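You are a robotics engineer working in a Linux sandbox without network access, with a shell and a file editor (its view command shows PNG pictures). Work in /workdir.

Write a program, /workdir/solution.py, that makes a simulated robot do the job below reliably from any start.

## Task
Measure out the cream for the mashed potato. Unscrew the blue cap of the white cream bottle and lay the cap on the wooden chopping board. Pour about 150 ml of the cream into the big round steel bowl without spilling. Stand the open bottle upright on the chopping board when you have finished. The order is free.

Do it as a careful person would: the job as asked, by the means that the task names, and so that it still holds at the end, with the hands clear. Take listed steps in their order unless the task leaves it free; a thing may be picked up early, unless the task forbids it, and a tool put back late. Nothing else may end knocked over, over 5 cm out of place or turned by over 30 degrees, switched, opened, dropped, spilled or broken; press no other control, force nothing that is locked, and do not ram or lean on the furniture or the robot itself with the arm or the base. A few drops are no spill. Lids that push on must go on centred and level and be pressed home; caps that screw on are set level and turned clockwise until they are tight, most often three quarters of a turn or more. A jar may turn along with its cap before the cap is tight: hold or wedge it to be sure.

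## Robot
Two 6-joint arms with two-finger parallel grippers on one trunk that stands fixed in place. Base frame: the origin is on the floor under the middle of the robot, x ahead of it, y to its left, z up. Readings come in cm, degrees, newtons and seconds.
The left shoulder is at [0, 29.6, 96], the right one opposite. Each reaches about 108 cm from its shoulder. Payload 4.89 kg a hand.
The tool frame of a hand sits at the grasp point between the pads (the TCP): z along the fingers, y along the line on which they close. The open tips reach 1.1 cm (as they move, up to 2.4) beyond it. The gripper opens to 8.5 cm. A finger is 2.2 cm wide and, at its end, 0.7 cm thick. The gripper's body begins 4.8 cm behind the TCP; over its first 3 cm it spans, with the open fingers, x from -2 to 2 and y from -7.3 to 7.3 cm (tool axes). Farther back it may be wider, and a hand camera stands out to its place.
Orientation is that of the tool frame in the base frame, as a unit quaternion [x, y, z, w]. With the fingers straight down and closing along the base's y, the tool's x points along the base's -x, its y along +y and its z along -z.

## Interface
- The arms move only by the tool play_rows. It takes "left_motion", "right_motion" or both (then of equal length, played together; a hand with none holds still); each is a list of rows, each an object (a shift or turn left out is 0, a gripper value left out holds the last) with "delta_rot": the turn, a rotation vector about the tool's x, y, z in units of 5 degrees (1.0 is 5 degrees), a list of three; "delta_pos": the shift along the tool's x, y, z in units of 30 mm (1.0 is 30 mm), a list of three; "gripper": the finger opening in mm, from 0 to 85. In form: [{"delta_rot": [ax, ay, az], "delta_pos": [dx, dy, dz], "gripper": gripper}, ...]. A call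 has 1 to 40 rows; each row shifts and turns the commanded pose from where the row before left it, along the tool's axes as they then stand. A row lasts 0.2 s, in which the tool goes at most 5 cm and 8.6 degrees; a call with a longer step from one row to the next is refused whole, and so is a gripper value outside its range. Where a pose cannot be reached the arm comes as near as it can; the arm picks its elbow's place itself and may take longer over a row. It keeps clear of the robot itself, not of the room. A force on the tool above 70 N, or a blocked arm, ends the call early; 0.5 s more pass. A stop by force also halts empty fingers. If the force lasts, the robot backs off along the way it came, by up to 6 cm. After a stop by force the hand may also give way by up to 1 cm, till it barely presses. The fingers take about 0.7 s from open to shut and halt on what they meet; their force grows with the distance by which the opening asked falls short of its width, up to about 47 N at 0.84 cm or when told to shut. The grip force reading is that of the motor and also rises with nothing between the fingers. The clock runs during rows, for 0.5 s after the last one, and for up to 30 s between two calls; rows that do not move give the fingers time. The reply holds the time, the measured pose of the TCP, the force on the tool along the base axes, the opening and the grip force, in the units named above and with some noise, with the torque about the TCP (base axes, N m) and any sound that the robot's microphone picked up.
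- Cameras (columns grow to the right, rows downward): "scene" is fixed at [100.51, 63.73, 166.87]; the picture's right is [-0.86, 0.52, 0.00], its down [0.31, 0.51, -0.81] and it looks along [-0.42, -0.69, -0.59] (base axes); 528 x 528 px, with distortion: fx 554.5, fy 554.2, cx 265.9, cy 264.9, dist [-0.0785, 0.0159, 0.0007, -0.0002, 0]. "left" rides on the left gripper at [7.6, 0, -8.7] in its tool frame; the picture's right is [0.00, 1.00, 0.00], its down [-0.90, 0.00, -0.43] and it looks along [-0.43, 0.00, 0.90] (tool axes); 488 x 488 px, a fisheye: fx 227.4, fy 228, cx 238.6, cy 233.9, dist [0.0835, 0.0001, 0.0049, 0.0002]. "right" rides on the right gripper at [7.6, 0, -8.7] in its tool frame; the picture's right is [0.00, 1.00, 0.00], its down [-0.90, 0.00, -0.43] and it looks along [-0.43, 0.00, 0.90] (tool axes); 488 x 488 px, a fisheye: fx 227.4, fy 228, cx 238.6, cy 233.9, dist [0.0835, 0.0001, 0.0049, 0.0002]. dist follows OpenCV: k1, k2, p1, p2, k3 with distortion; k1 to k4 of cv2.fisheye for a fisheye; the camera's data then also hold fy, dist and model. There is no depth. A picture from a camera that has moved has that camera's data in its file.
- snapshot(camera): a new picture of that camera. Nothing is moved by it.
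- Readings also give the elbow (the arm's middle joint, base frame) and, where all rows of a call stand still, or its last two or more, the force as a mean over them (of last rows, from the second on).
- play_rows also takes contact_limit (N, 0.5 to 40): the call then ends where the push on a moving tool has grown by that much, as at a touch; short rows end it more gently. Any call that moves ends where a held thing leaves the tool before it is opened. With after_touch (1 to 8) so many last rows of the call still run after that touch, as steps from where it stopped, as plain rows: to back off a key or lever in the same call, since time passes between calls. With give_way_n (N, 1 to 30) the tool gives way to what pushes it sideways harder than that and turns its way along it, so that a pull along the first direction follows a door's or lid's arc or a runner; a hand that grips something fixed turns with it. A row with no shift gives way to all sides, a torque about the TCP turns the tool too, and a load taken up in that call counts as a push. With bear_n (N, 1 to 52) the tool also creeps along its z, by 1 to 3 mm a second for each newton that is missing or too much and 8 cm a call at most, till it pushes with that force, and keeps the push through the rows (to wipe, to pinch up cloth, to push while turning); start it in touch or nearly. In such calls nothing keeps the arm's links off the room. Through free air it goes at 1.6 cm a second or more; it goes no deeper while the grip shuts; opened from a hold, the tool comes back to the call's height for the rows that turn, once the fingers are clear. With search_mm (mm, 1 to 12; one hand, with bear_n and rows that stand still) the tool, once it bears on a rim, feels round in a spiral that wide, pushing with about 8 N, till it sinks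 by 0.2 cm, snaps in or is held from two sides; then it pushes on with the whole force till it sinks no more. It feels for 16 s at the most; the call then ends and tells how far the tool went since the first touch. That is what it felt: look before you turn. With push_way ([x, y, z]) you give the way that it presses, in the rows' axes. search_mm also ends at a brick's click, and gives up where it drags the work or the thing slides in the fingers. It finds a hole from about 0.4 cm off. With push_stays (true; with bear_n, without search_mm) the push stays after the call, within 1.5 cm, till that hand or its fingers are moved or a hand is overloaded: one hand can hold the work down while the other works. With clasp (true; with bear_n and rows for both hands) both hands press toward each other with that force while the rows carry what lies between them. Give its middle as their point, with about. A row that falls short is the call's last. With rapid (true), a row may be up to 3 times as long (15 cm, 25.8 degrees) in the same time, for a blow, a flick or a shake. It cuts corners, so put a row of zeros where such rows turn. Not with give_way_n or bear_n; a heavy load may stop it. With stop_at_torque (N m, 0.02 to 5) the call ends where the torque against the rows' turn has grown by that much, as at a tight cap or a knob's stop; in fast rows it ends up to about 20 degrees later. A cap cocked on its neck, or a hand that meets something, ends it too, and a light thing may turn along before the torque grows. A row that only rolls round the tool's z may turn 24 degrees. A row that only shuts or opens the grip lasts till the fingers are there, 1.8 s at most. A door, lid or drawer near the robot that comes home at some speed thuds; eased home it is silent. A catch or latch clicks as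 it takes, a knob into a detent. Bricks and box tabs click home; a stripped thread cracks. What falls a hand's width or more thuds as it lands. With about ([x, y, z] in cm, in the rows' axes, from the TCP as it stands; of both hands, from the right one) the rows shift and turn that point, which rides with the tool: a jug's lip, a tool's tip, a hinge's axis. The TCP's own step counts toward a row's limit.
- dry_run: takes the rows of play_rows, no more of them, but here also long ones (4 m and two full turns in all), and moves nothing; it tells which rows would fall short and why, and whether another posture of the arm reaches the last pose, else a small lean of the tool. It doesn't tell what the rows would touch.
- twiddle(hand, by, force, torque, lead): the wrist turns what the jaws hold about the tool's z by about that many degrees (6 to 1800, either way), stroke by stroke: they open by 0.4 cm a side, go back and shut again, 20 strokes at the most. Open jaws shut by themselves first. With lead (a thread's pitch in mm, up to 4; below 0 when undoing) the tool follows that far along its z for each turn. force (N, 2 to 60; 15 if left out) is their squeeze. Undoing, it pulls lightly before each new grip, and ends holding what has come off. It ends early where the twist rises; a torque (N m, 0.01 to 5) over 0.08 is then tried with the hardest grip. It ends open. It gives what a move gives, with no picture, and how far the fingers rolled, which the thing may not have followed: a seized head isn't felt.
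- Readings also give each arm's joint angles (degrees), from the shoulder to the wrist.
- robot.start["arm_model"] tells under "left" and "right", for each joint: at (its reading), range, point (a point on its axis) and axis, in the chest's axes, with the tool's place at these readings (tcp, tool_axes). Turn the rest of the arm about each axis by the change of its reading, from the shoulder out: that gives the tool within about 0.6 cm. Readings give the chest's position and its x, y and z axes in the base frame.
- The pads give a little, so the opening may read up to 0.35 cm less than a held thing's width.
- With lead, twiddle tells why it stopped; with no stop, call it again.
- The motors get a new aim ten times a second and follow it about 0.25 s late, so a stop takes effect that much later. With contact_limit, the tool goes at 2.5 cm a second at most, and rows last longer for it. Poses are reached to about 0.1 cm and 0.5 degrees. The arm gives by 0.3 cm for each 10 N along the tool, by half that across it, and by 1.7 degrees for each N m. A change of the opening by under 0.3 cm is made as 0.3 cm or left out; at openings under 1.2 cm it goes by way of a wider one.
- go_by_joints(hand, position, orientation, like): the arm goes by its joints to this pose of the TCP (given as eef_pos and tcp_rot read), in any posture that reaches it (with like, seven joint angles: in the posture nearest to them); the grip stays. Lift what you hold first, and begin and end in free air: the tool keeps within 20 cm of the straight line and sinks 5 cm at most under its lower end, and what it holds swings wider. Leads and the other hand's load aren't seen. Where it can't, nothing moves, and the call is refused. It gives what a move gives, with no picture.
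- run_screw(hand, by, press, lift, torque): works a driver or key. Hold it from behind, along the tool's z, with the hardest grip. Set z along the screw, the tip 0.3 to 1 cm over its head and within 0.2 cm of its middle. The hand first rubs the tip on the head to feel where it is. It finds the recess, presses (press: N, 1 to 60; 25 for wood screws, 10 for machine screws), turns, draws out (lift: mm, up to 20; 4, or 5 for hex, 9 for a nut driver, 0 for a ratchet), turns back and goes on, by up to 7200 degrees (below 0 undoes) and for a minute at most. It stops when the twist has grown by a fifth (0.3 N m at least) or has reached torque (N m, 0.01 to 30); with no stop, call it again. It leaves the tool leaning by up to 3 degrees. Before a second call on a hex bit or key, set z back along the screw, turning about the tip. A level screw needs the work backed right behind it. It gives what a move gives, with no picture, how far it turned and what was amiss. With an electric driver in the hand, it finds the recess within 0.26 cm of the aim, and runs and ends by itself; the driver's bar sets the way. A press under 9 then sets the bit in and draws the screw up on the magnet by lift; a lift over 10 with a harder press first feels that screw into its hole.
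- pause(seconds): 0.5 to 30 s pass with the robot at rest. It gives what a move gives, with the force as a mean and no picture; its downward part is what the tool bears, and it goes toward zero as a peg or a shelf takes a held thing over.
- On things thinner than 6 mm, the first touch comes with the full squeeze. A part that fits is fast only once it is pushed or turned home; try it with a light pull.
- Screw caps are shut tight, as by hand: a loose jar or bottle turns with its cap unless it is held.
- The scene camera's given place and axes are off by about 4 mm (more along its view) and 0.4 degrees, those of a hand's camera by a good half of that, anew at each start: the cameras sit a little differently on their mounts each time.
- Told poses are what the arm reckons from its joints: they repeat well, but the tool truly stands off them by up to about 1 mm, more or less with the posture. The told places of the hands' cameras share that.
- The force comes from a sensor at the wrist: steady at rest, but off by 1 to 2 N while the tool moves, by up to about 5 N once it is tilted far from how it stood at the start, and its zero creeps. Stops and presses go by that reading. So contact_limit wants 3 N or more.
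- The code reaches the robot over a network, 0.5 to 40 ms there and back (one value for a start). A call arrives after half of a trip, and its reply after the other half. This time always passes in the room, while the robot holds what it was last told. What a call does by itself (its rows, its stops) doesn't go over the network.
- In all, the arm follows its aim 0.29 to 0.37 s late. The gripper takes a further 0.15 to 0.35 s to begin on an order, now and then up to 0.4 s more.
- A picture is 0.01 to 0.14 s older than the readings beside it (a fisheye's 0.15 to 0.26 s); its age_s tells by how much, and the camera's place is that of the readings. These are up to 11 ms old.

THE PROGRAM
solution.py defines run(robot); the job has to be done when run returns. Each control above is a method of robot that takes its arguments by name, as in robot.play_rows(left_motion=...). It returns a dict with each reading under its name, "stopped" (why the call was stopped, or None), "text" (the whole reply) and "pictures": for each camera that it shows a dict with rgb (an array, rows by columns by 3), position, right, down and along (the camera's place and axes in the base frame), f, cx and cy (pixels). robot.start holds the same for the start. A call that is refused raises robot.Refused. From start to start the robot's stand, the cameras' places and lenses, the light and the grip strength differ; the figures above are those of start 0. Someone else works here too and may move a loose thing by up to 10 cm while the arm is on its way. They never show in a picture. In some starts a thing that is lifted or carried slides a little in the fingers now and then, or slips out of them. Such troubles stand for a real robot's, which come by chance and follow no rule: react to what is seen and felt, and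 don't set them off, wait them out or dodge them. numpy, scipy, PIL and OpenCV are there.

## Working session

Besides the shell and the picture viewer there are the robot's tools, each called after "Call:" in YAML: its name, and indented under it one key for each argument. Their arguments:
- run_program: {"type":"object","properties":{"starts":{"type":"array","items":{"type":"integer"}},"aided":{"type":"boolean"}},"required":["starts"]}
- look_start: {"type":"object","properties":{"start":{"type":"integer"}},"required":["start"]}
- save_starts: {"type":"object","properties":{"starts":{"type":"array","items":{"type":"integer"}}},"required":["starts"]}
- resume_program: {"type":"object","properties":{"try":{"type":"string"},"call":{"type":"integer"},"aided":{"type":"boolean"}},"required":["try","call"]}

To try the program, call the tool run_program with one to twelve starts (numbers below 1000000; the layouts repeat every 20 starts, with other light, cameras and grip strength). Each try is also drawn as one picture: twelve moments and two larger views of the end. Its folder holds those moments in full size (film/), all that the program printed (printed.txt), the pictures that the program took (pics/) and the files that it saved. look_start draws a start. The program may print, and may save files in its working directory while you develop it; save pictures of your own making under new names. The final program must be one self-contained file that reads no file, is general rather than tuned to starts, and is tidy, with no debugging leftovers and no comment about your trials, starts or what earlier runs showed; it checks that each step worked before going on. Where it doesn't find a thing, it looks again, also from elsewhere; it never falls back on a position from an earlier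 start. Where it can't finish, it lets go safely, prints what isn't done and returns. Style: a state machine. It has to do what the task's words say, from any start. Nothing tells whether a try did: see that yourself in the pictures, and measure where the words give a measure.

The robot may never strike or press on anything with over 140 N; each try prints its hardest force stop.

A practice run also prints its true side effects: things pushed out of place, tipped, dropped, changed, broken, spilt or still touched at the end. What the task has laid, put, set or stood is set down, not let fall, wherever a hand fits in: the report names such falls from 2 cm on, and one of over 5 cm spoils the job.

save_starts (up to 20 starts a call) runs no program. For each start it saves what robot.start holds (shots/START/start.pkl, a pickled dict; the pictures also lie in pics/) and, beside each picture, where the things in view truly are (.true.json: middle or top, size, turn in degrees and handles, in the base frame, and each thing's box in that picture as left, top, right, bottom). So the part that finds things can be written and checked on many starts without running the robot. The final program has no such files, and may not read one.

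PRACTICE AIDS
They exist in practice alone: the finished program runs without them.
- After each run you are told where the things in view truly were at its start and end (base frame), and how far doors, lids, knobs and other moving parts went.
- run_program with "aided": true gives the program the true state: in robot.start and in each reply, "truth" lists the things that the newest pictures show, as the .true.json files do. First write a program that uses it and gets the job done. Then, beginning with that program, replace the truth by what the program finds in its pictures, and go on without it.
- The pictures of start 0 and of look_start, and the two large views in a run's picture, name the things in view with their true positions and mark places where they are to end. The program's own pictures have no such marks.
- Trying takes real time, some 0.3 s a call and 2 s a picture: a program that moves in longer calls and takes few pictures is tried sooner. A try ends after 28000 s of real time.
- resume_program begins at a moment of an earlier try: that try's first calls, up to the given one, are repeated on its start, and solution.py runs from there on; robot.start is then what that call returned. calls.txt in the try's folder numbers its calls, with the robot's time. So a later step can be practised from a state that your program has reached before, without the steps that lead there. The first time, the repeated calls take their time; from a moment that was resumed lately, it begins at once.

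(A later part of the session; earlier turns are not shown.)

Call:
run_program:
  starts: [7,2,3,4,14,39,5,8,9,10,11,17]
  aided: true

```text
start 7: the program ran to its end; ended at 327 s after 270 calls; force stops 0; side effects: none; picture: runs/014_start7/film.png
truly, at the start (base frame, cm): cream bottle middle [65.8, -3.5, 98.7], turned 65.0 degrees; steel mixing bowl middle [68.0, 27.0, 95.9], turned 90.0 degrees; chopping board top [68.0, -29.8, 93.2], turned 90.0 degrees; cream cap middle [65.8, -3.5, 107.0], turned 65.0 degrees
truly, at the end (base frame, cm): cream bottle middle [63.0, -20.1, 102.0], turned 68.0 degrees; steel mixing bowl middle [68.0, 27.0, 95.9], turned 90.0 degrees; chopping board top [68.0, -29.8, 93.2], turned 90.0 degrees; salt mill head middle [73.5, -2.0, 102.2], turned to 0.0 degrees (shut 0.0, open 360.0); cream cap middle [66.8, -37.5, 94.0], turned -47.0 degrees; salt mill middle [73.5, -2.0, 94.9], turned 90.0 degrees; end-grain chopping board middle [68.0, -29.8, 91.6], turned 88.0 degrees; pepper mill head middle [80.8, -2.8, 102.2], turned to 0.0 degrees (shut 0.0, open 360.0); pepper mill middle [80.8, -2.8, 94.9], turned 90.0 degrees
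truly, parts that move: salt mill head turns from 0 (shut) to 360 (open) degrees: 0 at the start, 0 to 0 on the way, 0 at the end; pepper mill head turns from 0 (shut) to 360 (open) degrees: 0 at the start, 0 to 0 on the way, 0 at the end
CASE 7
The left hand's load has slipped.
The left hand's load has slipped.
All done. The bowl holds about 149 ml.
survey take_b unscre lay_ca lift_b recove take_b lift_b aim pour recove take_b lift_b take_b lift_b aim measur top_up measur top_up measur stand_ check_ check_ | t 327.1 target 150.0 tilt 83.5 weights []

start 2: the program ran to its end; ended at 165 s after 129 calls; force stops 0; side effects: none; picture: runs/014_start2/film.png
truly, at the start (base frame, cm): cream bottle middle [70.8, -3.5, 98.7], turned 65.0 degrees; steel mixing bowl middle [73.0, 27.0, 95.9], turned 90.0 degrees; chopping board top [73.0, -29.8, 93.2], turned 90.0 degrees; cream cap middle [70.8, -3.5, 107.0], turned 65.0 degrees; salt mill head middle [78.5, -2.0, 102.2], turned to 0.0 degrees (shut 0.0, open 360.0)
truly, at the end (base frame, cm): cream bottle middle [70.6, -24.6, 102.0], turned 56.0 degrees; steel mixing bowl middle [73.0, 27.0, 95.9], turned 90.0 degrees; chopping board top [73.0, -29.8, 93.2], turned 90.0 degrees; salt mill head middle [78.5, -2.0, 102.2], turned to 0.0 degrees (shut 0.0, open 360.0); cream cap middle [72.5, -37.0, 94.0], turned -47.0 degrees; end-grain chopping board middle [73.0, -29.8, 91.6], turned 88.0 degrees; salt mill middle [78.5, -2.0, 94.9], turned 90.0 degrees; pepper mill head middle [85.8, -2.8, 102.2], turned to 0.0 degrees (shut 0.0, open 360.0)
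truly, parts that move: salt mill head turns from 0 (shut) to 360 (open) degrees: 0 at the start, 0 to 0 on the way, 0 at the end; pepper mill head turns from 0 (shut) to 360 (open) degrees: 0 at the start, 0 to 0 on the way, 0 at the end
CASE 2
The left hand's load has slipped.
All done. The bowl holds about 150 ml.
survey take_b unscre lay_ca recove take_b lift_b stand_ check_ check_ | t 164.7 target 150.0 tilt 50.0 weights []

start 3: the program ran to its end; ended at 181 s after 133 calls; force stops 0; side effects: none; picture: runs/014_start3/film.png
truly, at the start (base frame, cm): cream bottle middle [65.8, -3.5, 98.7], turned 65.0 degrees; steel mixing bowl middle [68.0, 27.0, 95.9], turned 90.0 degrees; chopping board top [68.0, -29.8, 93.2], turned 90.0 degrees; cream cap middle [65.8, -3.5, 107.0], turned 65.0 degrees
truly, at the end (base frame, cm): cream bottle middle [66.0, -24.9, 102.0], turned 54.0 degrees; steel mixing bowl middle [68.0, 27.0, 95.9], turned 90.0 degrees; chopping board top [68.0, -29.8, 93.2], turned 90.0 degrees; salt mill head middle [73.5, -2.0, 102.2], turned to 0.0 degrees (shut 0.0, open 360.0); cream cap middle [67.7, -36.7, 94.0], turned -47.0 degrees; salt mill middle [73.5, -2.0, 94.9], turned 90.0 degrees; pepper mill head middle [80.8, -2.8, 102.2], turned to 0.0 degrees (shut 0.0, open 360.0); end-grain chopping board middle [68.0, -29.8, 91.6], turned 88.0 degrees; pepper mill middle [80.8, -2.8, 94.9], turned 90.0 degrees
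truly, parts that move: salt mill head turns from 0 (shut) to 360 (open) degrees: 0 at the start, 0 to 0 on the way, 0 at the end; pepper mill head turns from 0 (shut) to 360 (open) degrees: 0 at the start, 0 to 0 on the way, 0 at the end
CASE 3
The left hand's load has slipped.
All done. The bowl holds about 150 ml.
survey take_b unscre lay_ca recove take_b lift_b stand_ check_ check_ | t 181.4 target 150.0 tilt 50.0 weights []

start 4: the program ran to its end; ended at 241 s after 192 calls; force stops 0; side effects: none; picture: runs/014_start4/film.png
truly, at the start (base frame, cm): cream bottle middle [65.8, -8.5, 98.7], turned 65.0 degrees; steel mixing bowl middle [68.0, 22.0, 95.9], turned 90.0 degrees; chopping board top [68.0, -34.8, 93.2], turned 90.0 degrees; cream cap middle [65.8, -8.5, 107.0], turned 65.0 degrees
truly, at the end (base frame, cm): cream bottle middle [65.7, -30.0, 102.0], turned 55.0 degrees; steel mixing bowl middle [68.0, 22.0, 95.9], turned 90.0 degrees; chopping board top [68.0, -34.8, 93.2], turned 90.0 degrees; salt mill head middle [73.5, -7.0, 102.2], turned to 0.0 degrees (shut 0.0, open 360.0); cream cap middle [67.8, -41.9, 94.0], turned -48.0 degrees; end-grain chopping board middle [68.0, -34.8, 91.6], turned 88.0 degrees; salt mill middle [73.5, -7.0, 94.9], turned 90.0 degrees; pepper mill head middle [80.8, -7.8, 102.2], turned to 0.0 degrees (shut 0.0, open 360.0); pepper mill middle [80.8, -7.8, 94.9], turned 90.0 degrees
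truly, parts that move: salt mill head turns from 0 (shut) to 360 (open) degrees: 0 at the start, 0 to 0 on the way, 0 at the end; pepper mill head turns from 0 (shut) to 360 (open) degrees: 0 at the start, 0 to 0 on the way, 0 at the end
CASE 4
The left hand's load has slipped.
The left hand's load has slipped.
All done. The bowl holds about 150 ml.
survey take_b unscre lay_ca recove take_b lift_b take_b lift_b recove take_b lift_b stand_ check_ check_ | t 241.1 target 150.0 tilt 50.0 weights []

start 14: the program ran to its end; ended at 176 s after 149 calls; force stops 0; side effects: none; picture: runs/014_start14/film.png
truly, at the start (base frame, cm): cream bottle middle [70.8, -3.5, 98.7], turned 65.0 degrees; steel mixing bowl middle [73.0, 27.0, 95.9], turned 90.0 degrees; chopping board top [73.0, -29.8, 93.2], turned 90.0 degrees; cream cap middle [70.8, -3.5, 107.0], turned 65.0 degrees; salt mill head middle [78.5, -2.0, 102.2], turned to 0.0 degrees (shut 0.0, open 360.0)
truly, at the end (base frame, cm): cream bottle middle [72.1, -25.5, 102.0], turned 56.0 degrees; steel mixing bowl middle [73.0, 27.0, 95.9], turned 90.0 degrees; chopping board top [73.0, -29.8, 93.2], turned 90.0 degrees; salt mill head middle [78.5, -2.0, 102.2], turned to 0.0 degrees (shut 0.0, open 360.0); cream cap middle [73.1, -37.5, 94.0], turned -46.0 degrees; end-grain chopping board middle [73.0, -29.8, 91.6], turned 88.0 degrees; salt mill middle [78.5, -2.0, 94.9], turned 90.0 degrees; pepper mill head middle [85.8, -2.8, 102.2], turned to 0.0 degrees (shut 0.0, open 360.0)
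truly, parts that move: salt mill head turns from 0 (shut) to 360 (open) degrees: 0 at the start, 0 to 0 on the way, 0 at the end; pepper mill head turns from 0 (shut) to 360 (open) degrees: 0 at the start, 0 to 0 on the way, 0 at the end
CASE 0
All done. The bowl holds about 141 ml.
survey take_b unscre lay_ca lift_b aim pour measur stand_ check_ check_ | t 175.5 target 150.0 tilt 79.4 weights []

start 39: the program ran to its end; ended at 175 s after 152 calls; force stops 0; side effects: none; picture: runs/014_start39/film.png
truly, at the start (base frame, cm): cream bottle middle [65.8, -3.5, 98.7], turned 65.0 degrees; steel mixing bowl middle [68.0, 27.0, 95.9], turned 90.0 degrees; chopping board top [68.0, -29.8, 93.2], turned 90.0 degrees; cream cap middle [65.8, -3.5, 107.0], turned 65.0 degrees
truly, at the end (base frame, cm): cream bottle middle [66.0, -25.9, 102.0], turned 53.0 degrees; steel mixing bowl middle [68.0, 27.0, 95.9], turned 90.0 degrees; chopping board top [68.0, -29.8, 93.2], turned 90.0 degrees; salt mill head middle [73.5, -2.0, 102.2], turned to 0.0 degrees (shut 0.0, open 360.0); cream cap middle [66.8, -37.5, 94.0], turned -48.0 degrees; salt mill middle [73.5, -2.0, 94.9], turned 90.0 degrees; end-grain chopping board middle [68.0, -29.8, 91.6], turned 88.0 degrees; pepper mill head middle [80.8, -2.8, 102.2], turned to 0.0 degrees (shut 0.0, open 360.0); pepper mill middle [80.8, -2.8, 94.9], turned 90.0 degrees
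truly, parts that move: salt mill head turns from 0 (shut) to 360 (open) degrees: 0 at the start, 0 to 0 on the way, 0 at the end; pepper mill head turns from 0 (shut) to 360 (open) degrees: 0 at the start, 0 to 0 on the way, 0 at the end
CASE 0
All done. The bowl holds about 152 ml.
survey take_b unscre lay_ca lift_b aim pour measur stand_ check_ check_ | t 174.8 target 150.0 tilt 85.6 weights []

start 5: the program ran to its end; ended at 179 s after 154 calls; force stops 0; side effects: none; picture: runs/014_start5/film.png
truly, at the start (base frame, cm): cream bottle middle [60.8, -3.5, 98.7], turned 65.0 degrees; steel mixing bowl middle [63.0, 27.0, 95.9], turned 90.0 degrees; chopping board top [63.0, -29.8, 93.2], turned 90.0 degrees; cream cap middle [60.8, -3.5, 107.0], turned 65.0 degrees; salt mill head middle [68.5, -2.0, 102.2], turned to 0.0 degrees (shut 0.0, open 360.0); salt mill middle [68.5, -2.0, 94.9], turned 90.0 degrees
truly, at the end (base frame, cm): cream bottle middle [62.2, -25.2, 102.0], turned 52.0 degrees; steel mixing bowl middle [63.0, 27.0, 95.9], turned 90.0 degrees; chopping board top [63.0, -29.8, 93.2], turned 90.0 degrees; salt mill head middle [68.5, -2.0, 102.2], turned to 0.0 degrees (shut 0.0, open 360.0); salt mill middle [68.5, -2.0, 94.9], turned 90.0 degrees; pepper mill head middle [75.8, -2.8, 102.2], turned to 0.0 degrees (shut 0.0, open 360.0); cream cap middle [63.2, -37.0, 94.0], turned -47.0 degrees; end-grain chopping board middle [63.0, -29.8, 91.6], turned 88.0 degrees; pepper mill middle [75.8, -2.8, 94.9], turned 90.0 degrees; butter block middle [65.0, -58.2, 93.2]
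truly, parts that move: salt mill head turns from 0 (shut) to 360 (open) degrees: 0 at the start, 0 to 0 on the way, 0 at the end; pepper mill head turns from 0 (shut) to 360 (open) degrees: 0 at the start, 0 to 0 on the way, 0 at the end
CASE 5
All done. The bowl holds about 157 ml.
survey take_b unscre lay_ca lift_b aim pour measur stand_ check_ check_ | t 178.9 target 150.0 tilt 79.0 weights []

start 8: the program ran to its end; ended at 177 s after 150 calls; force stops 0; side effects: none; picture: runs/014_start8/film.png
truly, at the start (base frame, cm): cream bottle middle [65.8, -8.5, 98.7], turned 65.0 degrees; steel mixing bowl middle [68.0, 22.0, 95.9], turned 90.0 degrees; chopping board top [68.0, -34.8, 93.2], turned 90.0 degrees; cream cap middle [65.8, -8.5, 107.0], turned 65.0 degrees; end-grain chopping board middle [68.0, -34.8, 91.6], turned 87.0 degrees; salt mill head middle [73.5, -7.0, 102.2], turned to 0.0 degrees (shut 0.0, open 360.0); salt mill middle [73.5, -7.0, 94.9], turned 90.0 degrees
truly, at the end (base frame, cm): cream bottle middle [65.2, -30.0, 102.0], turned 51.0 degrees; steel mixing bowl middle [68.0, 22.0, 95.9], turned 90.0 degrees; chopping board top [68.0, -34.8, 93.2], turned 90.0 degrees; salt mill head middle [73.5, -7.0, 102.2], turned to 0.0 degrees (shut 0.0, open 360.0); cream cap middle [66.9, -42.9, 94.0], turned -64.0 degrees; end-grain chopping board middle [68.0, -34.8, 91.6], turned 88.0 degrees; salt mill middle [73.5, -7.0, 94.9], turned 90.0 degrees; pepper mill head middle [80.8, -7.8, 102.2], turned to 0.0 degrees (shut 0.0, open 360.0); pepper mill middle [80.8, -7.8, 94.9], turned 90.0 degrees
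truly, parts that move: salt mill head turns from 0 (shut) to 360 (open) degrees: 0 at the start, 0 to 0 on the way, 0 at the end; pepper mill head turns from 0 (shut) to 360 (open) degrees: 0 at the start, 0 to 0 on the way, 0 at the end
CASE 8
All done. The bowl holds about 156 ml.
survey take_b unscre lay_ca lift_b aim pour measur stand_ check_ check_ | t 176.9 target 150.0 tilt 83.0 weights []

start 9: the program ran to its end; ended at 204 s after 177 calls; force stops 0; side effects: none; picture: runs/014_start9/film.png
truly, at the start (base frame, cm): cream bottle middle [60.8, -3.5, 98.7], turned 65.0 degrees; steel mixing bowl middle [63.0, 27.0, 95.9], turned 90.0 degrees; chopping board top [63.0, -29.8, 93.2], turned 90.0 degrees; cream cap middle [60.8, -3.5, 107.0], turned 65.0 degrees; end-grain chopping board middle [63.0, -29.8, 91.6], turned 87.0 degrees; salt mill head middle [68.5, -2.0, 102.2], turned to 0.0 degrees (shut 0.0, open 360.0)
truly, at the end (base frame, cm): cream bottle middle [62.3, -22.9, 102.0], turned 54.0 degrees; steel mixing bowl middle [63.0, 27.0, 95.9], turned 90.0 degrees; chopping board top [63.0, -29.8, 93.2], turned 90.0 degrees; salt mill head middle [68.5, -2.0, 102.2], turned to 0.0 degrees (shut 0.0, open 360.0); salt mill middle [68.5, -2.0, 94.9], turned 90.0 degrees; pepper mill head middle [75.8, -2.8, 102.2], turned to 0.0 degrees (shut 0.0, open 360.0); cream cap middle [62.2, -36.9, 94.0], turned -46.0 degrees; end-grain chopping board middle [63.0, -29.8, 91.6], turned 88.0 degrees; pepper mill middle [75.8, -2.8, 94.9], turned 90.0 degrees; butter block middle [65.0, -58.2, 93.2]
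truly, parts that move: salt mill head turns from 0 (shut) to 360 (open) degrees: 0 at the start, 0 to 0 on the way, 0 at the end; pepper mill head turns from 0 (shut) to 360 (open) degrees: 0 at the start, 0 to 0 on the way, 0 at the end
CASE 9
All done. The bowl holds about 158 ml.
survey take_b unscre lay_ca lift_b take_b lift_b aim pour measur stand_ check_ check_ | t 203.5 target 150.0 tilt 84.3 weights []

start 10: the program ran to its end; ended at 179 s after 153 calls; force stops 0; side effects: none; picture: runs/014_start10/film.png
truly, at the start (base frame, cm): cream bottle middle [70.8, -3.5, 98.7], turned 65.0 degrees; steel mixing bowl middle [73.0, 27.0, 95.9], turned 90.0 degrees; chopping board top [73.0, -29.8, 93.2], turned 90.0 degrees; cream cap middle [70.8, -3.5, 107.0], turned 65.0 degrees; salt mill head middle [78.5, -2.0, 102.2], turned to 0.0 degrees (shut 0.0, open 360.0)
truly, at the end (base frame, cm): cream bottle middle [72.6, -24.7, 102.0], turned 56.0 degrees; steel mixing bowl middle [73.0, 27.0, 95.9], turned 90.0 degrees; chopping board top [73.0, -29.8, 93.2], turned 90.0 degrees; salt mill head middle [78.5, -2.0, 102.2], turned to 0.0 degrees (shut 0.0, open 360.0); cream cap middle [72.2, -37.1, 94.0], turned -47.0 degrees; end-grain chopping board middle [73.0, -29.8, 91.6], turned 87.0 degrees; salt mill middle [78.5, -2.0, 94.9], turned 90.0 degrees; pepper mill head middle [85.8, -2.8, 102.2], turned to 0.0 degrees (shut 0.0, open 360.0)
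truly, parts that move: salt mill head turns from 0 (shut) to 360 (open) degrees: 0 at the start, 0 to 0 on the way, 0 at the end; pepper mill head turns from 0 (shut) to 360 (open) degrees: 0 at the start, 0 to 0 on the way, 0 at the end
CASE 10
All done. The bowl holds about 155 ml.
survey take_b unscre lay_ca lift_b aim pour measur top_up measur stand_ check_ check_ | t 179.0 target 150.0 tilt 78.1 weights []

start 11: the program ran to its end; ended at 181 s after 151 calls; force stops 0; side effects: none; picture: runs/014_start11/film.png
truly, at the start (base frame, cm): cream bottle middle [65.8, -3.5, 98.7], turned 65.0 degrees; steel mixing bowl middle [68.0, 27.0, 95.9], turned 90.0 degrees; chopping board top [68.0, -29.8, 93.2], turned 90.0 degrees; cream cap middle [65.8, -3.5, 107.0], turned 65.0 degrees; salt mill head middle [73.5, -2.0, 102.2], turned to 0.0 degrees (shut 0.0, open 360.0)
truly, at the end (base frame, cm): cream bottle middle [66.4, -24.5, 102.0], turned 55.0 degrees; steel mixing bowl middle [68.0, 27.0, 95.9], turned 90.0 degrees; chopping board top [68.0, -29.8, 93.2], turned 90.0 degrees; salt mill head middle [73.5, -2.0, 102.2], turned to 0.0 degrees (shut 0.0, open 360.0); cream cap middle [67.5, -36.5, 94.0], turned -45.0 degrees; salt mill middle [73.5, -2.0, 94.9], turned 90.0 degrees; end-grain chopping board middle [68.0, -29.8, 91.6], turned 88.0 degrees; pepper mill head middle [80.8, -2.8, 102.2], turned to 0.0 degrees (shut 0.0, open 360.0); pepper mill middle [80.8, -2.8, 94.9], turned 90.0 degrees
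truly, parts that move: salt mill head turns from 0 (shut) to 360 (open) degrees: 0 at the start, 0 to 0 on the way, 0 at the end; pepper mill head turns from 0 (shut) to 360 (open) degrees: 0 at the start, 0 to 0 on the way, 0 at the end
CASE 11
All done. The bowl holds about 150 ml.
survey take_b unscre lay_ca lift_b aim pour measur stand_ check_ check_ | t 180.6 target 150.0 tilt 82.9 weights []

start 17: the program ran to its end; ended at 198 s after 166 calls; force stops 0; side effects: none; picture: runs/014_start17/film.png
truly, at the start (base frame, cm): cream bottle middle [65.8, -3.5, 98.7], turned 65.0 degrees; steel mixing bowl middle [68.0, 27.0, 95.9], turned 90.0 degrees; chopping board top [68.0, -29.8, 93.2], turned 90.0 degrees; cream cap middle [65.8, -3.5, 107.0], turned 65.0 degrees; salt mill head middle [73.5, -2.0, 102.2], turned to 0.0 degrees (shut 0.0, open 360.0); end-grain chopping board middle [68.0, -29.8, 91.6], turned 88.0 degrees; salt mill middle [73.5, -2.0, 94.9], turned 90.0 degrees
truly, at the end (base frame, cm): cream bottle middle [66.2, -25.5, 102.0], turned 53.0 degrees; steel mixing bowl middle [68.0, 27.0, 95.9], turned 90.0 degrees; chopping board top [68.0, -29.8, 93.2], turned 90.0 degrees; salt mill head middle [73.5, -2.0, 102.2], turned to 0.0 degrees (shut 0.0, open 360.0); cream cap middle [67.7, -37.7, 94.0], turned -47.0 degrees; salt mill middle [73.5, -2.0, 94.9], turned 90.0 degrees; end-grain chopping board middle [68.0, -29.8, 91.6], turned 88.0 degrees; pepper mill head middle [80.8, -2.8, 102.2], turned to 0.0 degrees (shut 0.0, open 360.0); pepper mill middle [80.8, -2.8, 94.9], turned 90.0 degrees
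truly, parts that move: salt mill head turns from 0 (shut) to 360 (open) degrees: 0 at the start, 0 to 0 on the way, 0 at the end; pepper mill head turns from 0 (shut) to 360 (open) degrees: 0 at the start, 0 to 0 on the way, 0 at the end
CASE 0
All done. The bowl holds about 158 ml.
survey take_b unscre lay_ca lift_b aim aim pour measur top_up measur stand_ check_ check_ | t 197.8 target 150.0 tilt 81.4 weights []
```

```bash
cd /workdir; sed -n '/STATE aim/,/STATE pour/p' runs/014_start17/trace.txt | cut -c1-200; grep -E "GAUGE|fit_pool" runs/014_start17/trace.txt | cut -c1-100
```

```text
STATE aim 67 94.7 12:38:17
  68 95.6 play_rows right [58.05, -33.89, 130.02] w 8.52 0.2 F [-0.2, 0.4, 0.1] 
  69 96.6 pause 0.5
  70 96.6 snapshot right
  71 96.6 snapshot scene
    > find_bowl (array([ 59.72,  12.9 , 101.83]), 0.2752068733624673) (0.07s)
    > find_bowl (array([ 67.52,  25.8 , 101.83]), 0.6007837496142054) (0.07s)
  72 100.9 play_rows left [68.28, 30.7, 114.22] w 6.8 54.9 F [0.2, 0.9, -4.9] 
      TRUE cream bottle [ 63.   -2.6 115.3] -> [ 68.4  30.6 115.4] tilt 0
  73 101.9 pause 0.5
  74 101.9 snapshot left
    > fit_bottle (array([ 68.71,  30.66, 106.83]), 0.840418734099869) (0.05s)
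  75 108.0 play_rows right [64.83, 15.15, 112.33] w 8.52 0.0 F [0.1, 0.9, 1.8] 
  76 109.0 pause 0.5
  77 109.0 snapshot right
    > find_bowl (array([ 67.22,  28.5 , 101.83]), 0.3935801574923158) (0.01s)
    > fit_rim None (0.01s)
STATE aim 77 109.0 12:39:06
  78 110.3 play_rows right [63.33, 9.62, 118.01] w 8.52 0.0 F [0.5, 1.1, 1.8] 
  79 115.0 play_rows right [57.91, -34.02, 129.84] w 8.52 0.2 F [-0.2, 0.7, 0.2] 
  80 116.0 pause 0.5
  81 116.0 snapshot right
  82 116.0 snapshot scene
    > find_bowl (array([ 66.92,  25.2 , 101.83]), 0.43444182140917087) (0.07s)
    > find_bowl (array([ 67.22,  25.5 , 101.83]), 0.6676080213024091) (0.07s)
  83 117.0 play_rows left [67.63, 30.57, 114.04] w 6.8 55.0 F [0.9, 1.3, -5.0] 
      TRUE cream bottle [ 68.4  30.6 115.4] -> [ 67.8  30.5 115.2] tilt 0
  84 118.0 pause 0.5
  85 118.0 snapshot left
    > fit_bottle (array([ 68.08,  30.53, 106.63]), 0.8413085081720361) (0.05s)
  86 124.1 play_rows right [64.53, 14.86, 112.28] w 8.52 0.1 F [0.1, 0.7, 1.8] 
  87 125.2 pause 0.5
  88 125.2 snapshot right
    > find_bowl (array([ 66.92,  27.9 , 101.83]), 0.4066734749381198) (0.01s)
    > fit_rim [ 67.66  26.96 101.54] (0.01s)
STATE pour 88 125.2 12:40:04
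    > fit_pool (5.947938309138629, 0.1337608880509177) (0.07s)
    GAUGE 90 128.6 50.0 0.0
    > fit_pool (6.281402648295927, 0.1389145230814468) (0.07s)
    GAUGE 92 129.6 52.5 0.0
    > fit_pool (6.044541102920751, 0.13399986405738773) (0.07s)
    GAUGE 94 130.5 55.0 0.0
    > fit_pool (5.978428262651522, 0.14072845537278525) (0.07s)
    GAUGE 96 131.4 57.5 0.0
    > fit_pool (6.350149903733841, 0.14534341655294392) (0.07s)
    GAUGE 98 132.4 60.0 0.0
    > fit_pool (6.042212429523974, 0.1537299908976469) (0.07s)
    GAUGE 100 133.3 62.5 0.0
    > fit_pool (6.069693418957315, 0.13609974047265316) (0.07s)
    GAUGE 102 134.2 65.0 0.0
    > fit_pool (6.017322337588503, 0.1403719973214168) (0.07s)
    GAUGE 104 135.2 67.5 0.0
    > fit_pool (6.347811549242982, 0.14305326330871343) (0.07s)
    GAUGE 106 136.1 70.0 0.0
    > fit_pool (5.986432146561537, 0.14300836308668152) (0.07s)
    GAUGE 108 137.1 72.5 0.0
    > fit_pool (5.426895691580023, 0.2736649362970385) (0.07s)
    GAUGE 110 138.0 75.0 0.0
    > fit_pool (5.456977113621931, 0.4029529330585983) (0.07s)
    GAUGE 112 138.9 77.5 31.740522631244716
    > fit_pool (6.755008620153183, 0.5477604637863365) (0.06s)
    GAUGE 114 139.9 79.2 77.05535342628053
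    > fit_pool (7.144870956385045, 0.6474911978974747) (0.06s)
    GAUGE 116 140.8 80.2 99.3247304256697
    > fit_pool (7.612391208309122, 0.6423925621764426) (0.07s)
    GAUGE 118 141.8 81.0 142.48694499709453
    > fit_pool (8.03471063905928, 0.7019467365063947) (0.07s)
    GAUGE 121 145.1 65.0 139.1652766871137
    > fit_pool (8.029693521227577, 0.6698808652707251) (0.07s)
    GAUGE 123 146.2 65.0 138.5632225473092
    > fit_pool (8.012452188463751, 0.695201379934253) (0.07s)
    GAUGE 125 147.4 65.0 136.49426261565011
    > fit_pool (8.233693228657877, 0.694501669007638) (0.07s)
    GAUGE 130 153.5 65.4 163.04318743894532
    > fit_pool (8.194473180505485, 0.6936799881852835) (0.06s)
    GAUGE 132 154.6 65.4 158.33678166065823
    > fit_pool (8.176337438978178, 0.7002615936279313) (0.07s)
    GAUGE 134 155.7 65.4 156.16049267738148
```

```bash
cd /workdir && sed -n '/STATE lift_bottle/,$p' runs/014_start7/trace.txt | grep -v -E "pause|snapshot" | cut -c1-170 | head -230
```

```text
STATE lift_bottle 59 86.8 12:40:54
  60 87.7 play_rows right [57.98, -33.94, 130.0] w 8.52 0.0 F [0.4, -0.3, 0.0] 
    > cap_share 0.0 (0.00s)
  62 88.7 play_rows left [65.37, -3.54, 100.23] w 6.81 55.7 F [-2.7, -5.6, -4.4] 
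      TRUE cream bottle [65.9 -3.7 98.7] -> [ 65.9  -3.7 101.2] tilt 0
    > fit_bottle (array([65.67, -3.64, 92.37]), 0.8310835230954469) (0.05s)
  65 92.4 play_rows left [62.52, -2.62, 113.97] w 1.92 0.7 F [-2.6, -5.5, -0.6] stopped in row 11 (left hand): the held thing left the tool; the commanded pose is now the
      TRUE cream bottle [ 65.9  -3.7 101.2] -> [64.5 -2.6 98.7] tilt 0
STATE recover_bottle 66 93.4 12:42:12
  67 95.2 play_rows left [62.5, -2.61, 113.99] w 8.52 0.1 F [-2.4, -5.6, -0.8] 
  68 97.0 play_rows left [50.02, 1.13, 113.97] w 8.52 0.1 F [-2.5, -5.6, -0.9] 
STATE take_bottle 68 97.0 12:42:25
    > find_bowl (array([ 67.8 ,  26.09, 101.99]), 0.45834869701741876) (0.07s)
    > find_bowl (array([ 67.2 ,  26.39, 101.99]), 0.6895109183964406) (0.06s)
  71 98.6 play_rows left [45.35, 2.79, 107.7] w 8.52 0.0 F [-2.5, -5.5, -0.4] 
    > fit_bottle (array([64.72, -2.61, 90.12]), 0.7619573672645386) (0.05s)
  75 105.3 play_rows left [52.32, 1.36, 97.6] w 8.52 0.0 F [-3.0, -5.5, -0.4] 
    > fit_bottle (array([66.22, -3.36, 90.12]), 0.916961518388432) (0.06s)
  79 110.0 play_rows left [59.57, -1.38, 97.65] w 8.52 0.0 F [-2.8, -5.6, -0.9] 
    > fit_bottle (array([65.17, -3.03, 90.12]), 0.8904168491359415) (0.06s)
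  83 114.1 play_rows left [65.2, -2.98, 97.58] w 8.52 0.0 F [-2.7, -5.7, -0.5] 
    > fit_bottle (array([64.17, -2.68, 89.87]), 0.7393217040063403) (0.06s)
  87 116.1 play_rows left [64.17, -2.73, 97.37] w 8.52 0.1 F [-2.4, -5.8, -0.6] 
  88 118.2 play_rows left [64.15, -2.71, 97.4] w 6.81 56.9 F [-2.9, -5.5, -1.1] 
STATE lift_bottle 88 118.2 12:44:00
  89 119.0 play_rows right [57.99, -33.95, 129.98] w 8.52 0.0 F [-0.3, -0.3, 0.1] 
    > cap_share 0.0 (0.00s)
  92 121.0 play_rows left [64.16, -2.69, 99.86] w 6.81 57.2 F [-2.5, -5.7, -4.8] 
      TRUE cream bottle [64.5 -2.8 98.7] -> [ 64.5  -2.7 101.2] tilt 0
    > fit_bottle (array([64.18, -2.79, 92.36]), 0.8300566456150008) (0.05s)
  95 124.9 play_rows left [61.3, -1.87, 113.99] w 6.81 57.9 F [-3.0, -5.4, -5.0] 
      TRUE cream bottle [ 64.5  -2.7 101.2] -> [ 61.6  -1.9 115.3] tilt 0
    > fit_bottle (array([ 61.6 ,  -2.05, 106.66]), 0.8423575415776053) (0.05s)
STATE aim 97 125.9 12:44:46
  98 126.8 play_rows right [58.01, -34.06, 129.96] w 8.52 0.1 F [0.0, -0.2, 0.3] 
    > find_bowl (array([ 63.77, -25.89, 101.67]), 0.27708958020697383) (0.07s)
    > find_bowl (array([ 67.07,  27.21, 101.67]), 0.49146011155769853) (0.06s)
  102 132.1 play_rows left [67.55, 32.29, 113.78] w 6.81 57.3 F [-2.3, -5.2, -4.6] 
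      TRUE cream bottle [ 61.6  -1.9 115.3] -> [ 67.9  32.3 114.4] tilt 0
    > fit_bottle (array([ 67.75,  32.32, 105.71]), 0.8237289774292503) (0.05s)
  105 139.2 play_rows right [64.2, 16.6, 112.18] w 8.52 0.0 F [-2.7, -1.4, 0.0] 
    > find_bowl (array([ 67.97,  26.91, 101.67]), 0.41193042900835497) (0.01s)
    > fit_rim [ 68.01  26.92 101.76] (0.01s)
STATE pour 107 140.2 12:45:51
  108 143.7 play_rows left [69.82, 38.05, 112.46] w 6.81 57.0 F [-3.1, -5.3, -5.0] 
      TRUE cream bottle [ 67.9  32.3 114.5] -> [ 70.   37.6 112.9] tilt 50
    > fit_rim [ 68.    26.91 101.76] (0.01s)
    > fit_pool (4.720568519952457, 0.17831726664568243) (0.07s)
    GAUGE 109 143.7 50.0 0.0
  110 144.6 play_rows left [69.79, 38.17, 112.26] w 6.81 57.5 F [-2.6, -5.6, -4.9] 
    > fit_rim [ 68.01  26.91 101.74] (0.01s)
    > fit_pool (4.698268304582817, 0.19815659611287456) (0.06s)
    GAUGE 111 144.6 52.5 0.0
  112 145.4 play_rows left [69.78, 38.38, 111.99] w 6.81 57.4 F [-2.9, -5.1, -4.9] 
      TRUE cream bottle [ 70.   37.7 112.7] -> [ 70.   37.9 112.4] tilt 55
    > fit_rim [ 68.01  26.89 101.75] (0.01s)
    > fit_pool (5.195122957087874, 0.155153176828844) (0.07s)
    GAUGE 113 145.4 55.0 0.0
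  114 146.3 play_rows left [69.88, 38.38, 111.87] w 6.81 56.9 F [-2.6, -5.1, -4.3] 
    > fit_rim [ 68.    26.91 101.75] (0.01s)
    > fit_pool (6.017504456694957, 0.16537456998153188) (0.07s)
    GAUGE 115 146.3 57.5 0.0
  116 147.2 play_rows left [69.88, 38.6, 111.63] w 6.81 57.2 F [-2.6, -5.4, -4.8] 
      TRUE cream bottle [ 70.1  37.9 112.2] -> [ 70.1  38.1 112. ] tilt 60
    > fit_rim [ 68.    26.9  101.76] (0.01s)
    > fit_pool (4.851482621215871, 0.14057888586469178) (0.07s)
    GAUGE 117 147.2 60.0 0.0
  118 148.1 play_rows left [69.87, 38.66, 111.4] w 6.81 57.1 F [-2.7, -5.1, -4.6] 
      TRUE cream bottle [ 70.1  38.1 112. ] -> [ 70.1  38.1 111.7] tilt 63
    > fit_rim [ 68.01  26.92 101.75] (0.01s)
    > fit_pool (4.621640558206275, 0.13670951022404962) (0.06s)
    GAUGE 119 148.1 62.5 0.0
  120 149.0 play_rows left [69.87, 38.8, 111.33] w 6.81 57.3 F [-2.4, -5.3, -4.7] 
    > fit_rim [ 68.02  26.91 101.75] (0.01s)
    > fit_pool (4.638014207777332, 0.12981520274501263) (0.07s)
    GAUGE 121 149.0 65.0 0.0
  122 149.9 play_rows left [69.9, 38.81, 111.39] w 6.81 57.7 F [-2.6, -5.3, -5.1] 
    > fit_rim [ 68.01  26.91 101.75] (0.01s)
    > fit_pool (5.1434911718058025, 0.1661377856601716) (0.06s)
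    GAUGE 123 149.9 67.5 0.0
  124 150.8 play_rows left [69.98, 38.94, 111.34] w 6.81 57.5 F [-3.1, -5.0, -4.6] 
    > fit_rim [ 68.    26.91 101.76] (0.01s)
    > fit_pool (4.797826092234753, 0.14106231611248712) (0.07s)
    GAUGE 125 150.8 70.0 0.0
  126 151.7 play_rows left [69.9, 38.89, 111.39] w 6.81 57.0 F [-2.7, -5.4, -5.0] 
    > fit_rim [ 68.01  26.92 101.76] (0.01s)
    > fit_pool (6.487260243267909, 0.1370650311613787) (0.08s)
    GAUGE 127 151.7 72.5 0.0
  128 152.7 play_rows left [69.89, 38.92, 111.34] w 6.81 56.9 F [-2.5, -5.3, -4.7] 
    > fit_rim [ 68.01  26.91 101.77] (0.01s)
    > fit_pool (6.5526957452341685, 0.14148509838953024) (0.07s)
    GAUGE 129 152.7 75.0 0.0
  130 153.6 play_rows left [70.01, 38.92, 111.39] w 6.81 57.5 F [-2.8, -5.4, -4.5] 
    > fit_rim [ 68.    26.92 101.77] (0.01s)
    > fit_pool (5.0083576613988035, 0.3629897230777107) (0.07s)
    GAUGE 131 153.6 77.5 21.35144057976176
  132 154.5 play_rows left [69.89, 38.91, 111.4] w 6.81 57.0 F [-2.8, -5.3, -4.7] 
    > fit_rim [ 68.    26.93 101.76] (0.01s)
    > fit_pool (6.075553466082254, 0.4211490226035857) (0.07s)
    GAUGE 133 154.5 79.3 49.19769210937243
  134 155.4 play_rows left [69.89, 38.82, 111.3] w 6.81 57.1 F [-2.8, -5.3, -4.1] 
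    > fit_rim [ 68.01  26.93 101.77] (0.01s)
    > fit_pool (6.629423059119418, 0.5951517543558812) (0.07s)
    GAUGE 135 155.4 80.8 71.90634542389616
STATE recover_bottle 135 155.4 12:51:58
  136 160.3 play_rows left [68.68, 31.79, 122.08] w 6.81 56.7 F [-2.6, -5.3, -4.1] 
      TRUE cream bottle [ 70.1  38.2 111.4] -> [ 69.   31.8 122.7] tilt 1
  137 161.3 play_rows left [68.69, 31.82, 123.87] w 6.81 57.1 F [-2.8, -5.3, -4.4] 
      TRUE cream bottle [ 69.   31.8 122.7] -> [ 69.   31.8 124.5] tilt 1
  138 162.5 play_rows right [62.8, 11.13, 117.89] w 8.52 0.0 F [-2.9, -1.1, -0.6] 
  139 167.1 play_rows right [58.06, -34.08, 129.91] w 8.52 0.0 F [0.2, 0.1, 0.2] 
  140 171.3 play_rows left [64.29, -2.7, 123.96] w 6.81 57.0 F [-2.5, -5.5, -3.7] 
      TRUE cream bottle [ 69.   31.8 124.5] -> [ 64.6  -2.8 124.6] tilt 0
  141 179.9 play_rows left [64.23, -2.73, 108.95] w 6.81 56.9 F [-2.5, -5.5, -3.6] 
      TRUE cream bottle [ 64.6  -2.8 124.6] -> [ 64.6  -2.8 109.6] tilt 0
  142 186.3 play_rows left [64.23, -2.76, 98.05] w 6.81 57.1 F [-3.0, -5.6, -1.1] stopped in row 27 (left hand): the force on the tool changed by as much as was asked; th
      TRUE cream bottle [ 64.6  -2.8 109.6] -> [64.5 -2.8 98.7] tilt 0
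  144 188.7 play_rows left [64.23, -2.76, 98.05] w 6.81 56.5 F [-2.7, -5.6, 0.0] stopped in row 5 (left hand): the force on the tool changed by as much as was asked; the 
  146 190.9 play_rows left [64.23, -2.76, 98.05] w 8.52 0.1 F [-2.9, -5.4, -0.3] 
  147 193.5 play_rows left [51.77, 1.04, 111.89] w 8.52 0.1 F [-2.8, -5.1, -1.2] 
STATE take_bottle 147 193.5 12:55:49
    > find_bowl (array([ 67.73,  25.94, 101.67]), 0.453044764567536) (0.09s)
    > find_bowl (array([ 67.13,  27.14, 101.67]), 0.6983608307967057) (0.06s)
  150 194.9 play_rows left [46.97, 2.36, 107.35] w 8.52 0.1 F [-2.5, -5.7, -0.5] 
    > fit_bottle (array([65.95, -3.58, 89.47]), 0.7638956187700862) (0.05s)
  154 201.6 play_rows left [53.47, 0.2, 97.01] w 8.52 0.0 F [-3.0, -5.6, -0.3] 
    > fit_bottle (array([64.68, -2.91, 89.97]), 0.8735407722384614) (0.05s)
  158 205.2 play_rows left [57.97, -0.85, 97.49] w 8.52 0.1 F [-3.2, -5.3, -1.0] 
    > fit_bottle (array([65.3 , -3.24, 90.12]), 0.9079783362104216) (0.06s)
  162 209.9 play_rows left [65.33, -3.2, 97.55] w 8.52 0.0 F [-3.0, -5.5, -0.9] 
    > fit_bottle (array([64.08, -2.81, 89.79]), 0.7365518428726162) (0.06s)
  166 211.8 play_rows left [64.1, -2.89, 97.33] w 8.52 0.1 F [-2.8, -5.4, -1.0] 
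  167 213.9 play_rows left [64.1, -2.89, 97.34] w 6.81 56.8 F [-2.9, -5.5, -0.9] 
STATE lift_bottle 167 213.9 12:57:00
  168 214.7 play_rows right [58.04, -33.96, 130.02] w 8.52 0.1 F [0.3, -0.4, 0.1] 
    > cap_share 0.0 (0.00s)
  171 217.7 play_rows left [64.07, -2.84, 99.89] w 6.84 56.3 F [-3.2, -5.2, 2.0] 
    > fit_bottle (array([64.2 , -2.97, 89.88]), 0.8423232218537068) (0.05s)
  174 219.8 play_rows left [64.03, -2.72, 99.92] w 6.84 56.5 F [-2.8, -7.4, 1.8] 
  175 221.0 play_rows left [64.04, -2.73, 99.91] w 6.84 56.8 F [-2.9, -5.4, 0.5] stopped in row 4 (left hand): the force on the tool changed by as much as was asked; the 
  177 223.3 play_rows left [64.02, -2.68, 99.92] w 8.52 0.1 F [-2.7, -5.4, -0.8] 
  178 225.3 play_rows left [51.59, 1.01, 100.28] w 8.52 0.1 F [-2.5, -6.0, -1.0] 
STATE take_bottle 178 225.3 12:57:47
    > find_bowl (array([ 67.97,  26.44, 101.59]), 0.4723302192251786) (0.08s)
    > find_bowl (array([ 67.07,  27.34, 101.59]), 0.6793087699917598) (0.06s)
  181 227.3 play_rows left [51.74, 0.9, 97.28] w 8.52 0.1 F [-2.3, -5.4, -0.4] 
    > fit_bottle (array([65.97, -3.43, 90.19]), 0.9057211125753272) (0.05s)
  185 232.1 play_rows left [59.25, -1.41, 97.66] w 8.52 0.0 F [-3.0, -5.8, -0.5] 
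    > fit_bottle (array([65.49, -3.28, 90.12]), 0.8894183173396651) (0.05s)
  189 236.4 play_rows left [65.48, -3.25, 97.59] w 8.52 0.0 F [-2.5, -5.7, -0.6] 
    > fit_bottle (array([64.17, -2.78, 89.79]), 0.7484453240471057) (0.06s)
  193 238.3 play_rows left [64.19, -2.8, 97.28] w 8.52 0.0 F [-2.6, -5.2, -0.7] 
  194 240.3 play_rows left [64.19, -2.77, 97.28] w 6.84 56.4 F [-2.9, -5.4, -0.6] 
STATE lift_bottle 194 240.3 12:58:37
  195 241.2 play_rows right [57.98, -33.96, 130.02] w 8.52 0.1 F [-0.5, -0.1, 0.4] 
    > cap_share 0.0 (0.00s)
  198 243.2 play_rows left [64.2, -2.78, 99.75] w 6.84 56.5 F [-2.2, -5.6, -3.2] 
      TRUE cream bottle [64.6 -2.9 98.7] -> [ 64.6  -2.9 101.2] tilt 0
    > fit_bottle (array([64.57, -2.94, 92.57]), 0.8340722008695498) (0.05s)
  201 247.1 play_rows left [61.31, -1.91, 113.88] w 6.84 56.5 F [-2.6, -5.0, -3.5] 
      TRUE cream bottle [ 64.6  -2.9 101.2] -> [ 61.7  -2.  115.3] tilt 0
    > fit_bottle (array([ 61.82,  -2.15, 106.62]), 0.843139347024297) (0.05s)
STATE aim 203 248.1 12:59:04
  204 248.9 play_rows right [57.98, -34.07, 130.04] w 8.52 0.1 F [-0.2, 0.1, 0.0] 
    > find_bowl (array([ 63.77, -25.98, 101.59]), 0.2697869686283364) (0.08s)
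    > find_bowl (array([ 67.07,  27.12, 101.59]), 0.49721850122365757) (0.07s)
  208 254.3 play_rows left [67.41, 32.39, 113.59] w 6.81 56.2 F [-2.6, -5.5, -3.6] 
      TRUE cream bottle [ 61.7  -2.  115.3] -> [ 67.8  32.3 114.4] tilt 1
    > fit_bottle (array([ 67.6 ,  32.38, 105.65]), 0.843980286274762) (0.04s)
  211 261.4 play_rows right [64.16, 16.55, 111.89] w 8.52 0.0 F [-2.6, -1.7, 0.0] 
    > find_bowl (array([ 67.97,  26.82, 101.59]), 0.3961983662866809) (0.01s)
    > fit_rim [ 68.02  26.9  101.79] (0.01s)
STATE measure 213 262.4 12:59:51
    > fit_rim [ 68.03  26.91 101.78] (0.01s)
    > fit_pool (7.506769725154932, 0.6300014209186948) (0.07s)
    GAUGE 215 264.4 0 93.45131501032881
    > fit_rim [ 68.02  26.9  101.78] (0.01s)
    > fit_pool (7.507822142934917, 0.6187694922658455) (0.07s)
    GAUGE 217 265.5 0 93.52147619566117
    > fit_rim [ 68.02  26.9  101.79] (0.01s)
    > fit_pool (7.504299500611776, 0.6218912688482221) (0.06s)
    GAUGE 219 266.6 0 93.2866333741184
STATE top_up 219 266.6 13:00:06
  220 271.5 play_rows left [69.97, 38.97, 111.3] w 6.81 56.1 F [-2.3, -5.3, -3.7] 
      TRUE cream bottle [ 67.8  32.3 114.4] -> [ 70.3  38.8 111.4] tilt 82
  222 273.8 play_rows left [70.02, 38.88, 111.28] w 6.81 56.3 F [-2.6, -5.2, -3.4] 
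STATE measure 222 273.8 13:01:27
    > fit_rim [ 68.02  26.9  101.78] (0.01s)
    > fit_pool (7.9758581379968545, 0.689848988049438) (0.06s)
    GAUGE 224 275.8 66.8 132.344395179654
    > fit_rim [ 68.01  26.89 101.78] (0.01s)
    > fit_pool (7.9645764257086435, 0.6965987969256249) (0.07s)
    GAUGE 226 276.9 66.8 131.10340682795078
    > fit_rim [ 68.02  26.9  101.78] (0.01s)
    > fit_pool (7.962468608273922, 0.6922987712931662) (0.07s)
    GAUGE 228 278.0 66.8 130.87154691013146
STATE top_up 228 278.0 13:01:49
  229 279.7 play_rows left [70.01, 39.01, 111.31] w 6.81 56.5 F [-2.8, -5.4, -3.6] 
  231 282.0 play_rows left [70.02, 39.0, 111.29] w 6.81 55.6 F [-2.6, -5.2, -3.3] 
STATE measure 231 282.0 13:02:43
    > fit_rim [ 68.01  26.89 101.77] (0.01s)
    > fit_pool (8.146251805276924, 0.7060182919682491) (0.06s)
    GAUGE 233 284.0 67.5 152.55021663323092
    > fit_rim [ 68.01  26.9  101.78] (0.01s)
    > fit_pool (8.113915629512334, 0.7045961932314023) (0.06s)
    GAUGE 235 285.1 67.5 148.66987554148017
    > fit_rim [ 68.01  26.9  101.77] (0.01s)
    > fit_pool (8.105924654472709, 0.6823504022689649) (0.07s)
    GAUGE 237 286.2 67.5 147.71095853672512
STATE stand_bottle 237 286.2 13:03:02
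  238 290.5 play_rows left [68.71, 31.92, 112.44] w 6.81 56.1 F [-2.7, -4.9, -3.4] 
      TRUE cream bottle [ 70.4  38.8 111.4] -> [ 69.1  31.9 111.3] tilt 0
  239 291.5 play_rows left [68.71, 31.92, 114.28] w 6.81 56.5 F [-2.4, -5.3, -3.6] 
      TRUE cream bottle [ 69.1  31.9 111.3] -> [ 69.1  31.9 113.1] tilt 0
  240 292.7 play_rows right [62.64, 10.85, 117.8] w 8.52 0.1 F [-2.3, -1.4, -0.5] 
  241 297.3 play_rows right [57.89, -33.99, 130.01] w 8.52 0.1 F [-0.1, -0.2, 0.4] 
    > fit_bottle (array([ 68.63,  31.88, 104.32]), 0.8201985945639979) (0.05s)
  244 299.4 play_rows left [68.76, 31.93, 116.39] w 6.81 56.7 F [-2.3, -5.4, -3.3] 
      TRUE cream bottle [ 69.1  31.9 113.1] -> [ 69.1  31.9 115.2] tilt 0
    > find_board (array([ 68.17, -29.78,  93.09]), array([0.05, 1.  , 0.  ]), 0.9211394786834717) (0.17s)
    > find_board (array([ 67.17, -30.28,  93.09]), array([0.05, 1.  , 0.  ]), 0.9450659155845642) (0.18s)
    > locate_cap [ 66.21 -33.85  89.55] (0.01s)
  247 301.6 play_rows right [50.03, -50.04, 126.05] w 8.52 0.1 F [-0.9, 0.9, -1.2] 
  248 dry_run every row is in reach
  249 307.6 play_rows left [62.82, -20.11, 116.29] w 6.81 56.2 F [-3.4, -5.7, -2.2] 
      TRUE cream bottle [ 69.1  31.9 115.2] -> [ 63.2 -20.2 114.7] tilt 0
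    > fit_bottle (array([ 62.83, -20.22, 105.92]), 0.8204755616607992) (0.06s)
  252 310.5 play_rows left [62.71, -19.88, 106.44] w 6.81 56.7 F [-3.5, -5.8, -2.2] 
      TRUE cream bottle [ 63.2 -20.2 114.7] -> [ 63.1 -20.  104. ] tilt 0
  253 312.8 play_rows left [62.72, -19.91, 104.47] w 6.81 56.3 F [-3.4, -5.7, -0.4] stopped in row 9 (left hand): the force on the tool changed by as much as was asked; t
```

```bash
cd /workdir && grep -n "locate_cap" runs/014_start7/trace.txt; ls runs/014_start7/pics | tail -30; cat dev/load.py; cat dev/mont.py; cat dev/crop.py
```

```text
12:    > locate_cap [ 65.05  -4.9  109.1 ] (0.03s)
18:    > locate_cap [ 65.19  -3.75 108.41] (0.02s)
43:    > locate_cap [ 65.27  -3.52 108.08] (0.04s)
50:    > locate_cap [ 65.38  -3.49 107.99] (0.04s)
57:    > locate_cap [ 65.4   -3.57 107.97] (0.05s)
63:    > locate_cap [ 65.64  -3.55 107.89] (0.04s)
79:    > locate_cap [ 65.99  -3.68 107.64] (0.02s)
99:    > locate_cap [ 66.22 -33.81  89.5 ] (0.01s)
435:    > locate_cap [ 66.21 -33.85  89.55] (0.01s)
469:    > locate_cap [ 66.19 -33.97  89.73] (0.01s)
250_right.json
250_right.png
256_right.json
256_right.png
258_right.json
258_right.png
260_right.json
260_right.png
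267_left.json
267_left.png
269_right.json
269_right.png
270_scene.json
270_scene.png
275_left.json
275_left.png
282_right.json
282_right.png
283_scene.json
283_scene.png
285_left.json
285_left.png
290_right.json
290_right.png
291_scene.json
291_scene.png
294_right.json
294_right.png
295_scene.json
295_scene.png
import json,glob,sys,os,pickle
import numpy as np
from PIL import Image
def pic(f):
    d=json.load(open(f[:-4]+'.json')); d['rgb']=np.array(Image.open(f).convert('RGB')); return d
import sys
from PIL import Image, ImageDraw
out=sys.argv[1]; cols=int(sys.argv[2]); W=int(sys.argv[3]); fs=sys.argv[4:]
rows=(len(fs)+cols-1)//cols
im=Image.new('RGB',(W*cols,W*rows))
for i,f in enumerate(fs):
    a=Image.open(f).convert('RGB').resize((W,W),Image.LANCZOS)
    p=f.split('/'); ImageDraw.Draw(a).text((3,3),(p[1] if len(p)>2 else '')+' '+p[-1],fill=(255,255,0))
    im.paste(a,((i%cols)*W,(i//cols)*W))
im.save(out)
import sys
from PIL import Image, ImageDraw
out=sys.argv[1]; cols=int(sys.argv[2]); W=int(sys.argv[3]); box=tuple(map(int,sys.argv[4].split(','))); fs=sys.argv[5:]
H=int(W*(box[3]-box[1])/(box[2]-box[0]))
rows=(len(fs)+cols-1)//cols
im=Image.new('RGB',(W*cols,H*rows))
for i,f in enumerate(fs):
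    a=Image.open(f).convert('RGB').crop(box).resize((W,H),Image.BICUBIC)
    ImageDraw.Draw(a).text((3,3),f.split('/')[1]+' '+f.split('/')[-1],fill=(255,255,0))
    im.paste(a,((i%cols)*W,(i//cols)*H))
im.save(out)
```

```bash
cd /workdir && python dev/mont.py view/a.png 3 520 runs/014_start7/pics/294_right.png runs/014_start7/pics/295_scene.png $(ls runs/014_start17/pics/*right.png | sed -n '12p') && ls runs/014_start17/pics | tr '\n' ' ' | cut -c1-1500
```

```text
000_left.json 000_left.png 000_right.json 000_right.png 000_scene.json 000_scene.png 004_right.json 004_right.png 005_left.json 005_left.png 006_scene.json 006_scene.png 009_right.json 009_right.png 010_scene.json 010_scene.png 015_right.json 015_right.png 016_scene.json 016_scene.png 019_right.json 019_right.png 020_left.json 020_left.png 021_scene.json 021_scene.png 025_right.json 025_right.png 026_left.json 026_left.png 027_scene.json 027_scene.png 030_right.json 030_right.png 031_left.json 031_left.png 032_scene.json 032_scene.png 035_right.json 035_right.png 036_left.json 036_left.png 037_scene.json 037_scene.png 040_left.json 040_left.png 043_right.json 043_right.png 044_scene.json 044_scene.png 047_right.json 047_right.png 048_left.json 048_left.png 064_right.json 064_right.png 065_scene.json 065_scene.png 067_left.json 067_left.png 070_left.json 070_left.png 074_left.json 074_left.png 077_right.json 077_right.png 078_scene.json 078_scene.png 082_left.json 082_left.png 086_right.json 086_right.png 091_right.json 091_right.png 092_scene.json 092_scene.png 095_left.json 095_left.png 099_right.json 099_right.png 101_right.json 101_right.png 103_right.json 103_right.png 105_right.json 105_right.png 108_right.json 108_right.png 110_right.json 110_right.png 112_right.json 112_right.png 114_right.json 114_right.png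 116_right.json 116_right.png 118_right.json 118_right.png 120_right.json 120_right.png 122_right.json 122_right.png 125_right.json 125_right.png 127_right.json 127
```

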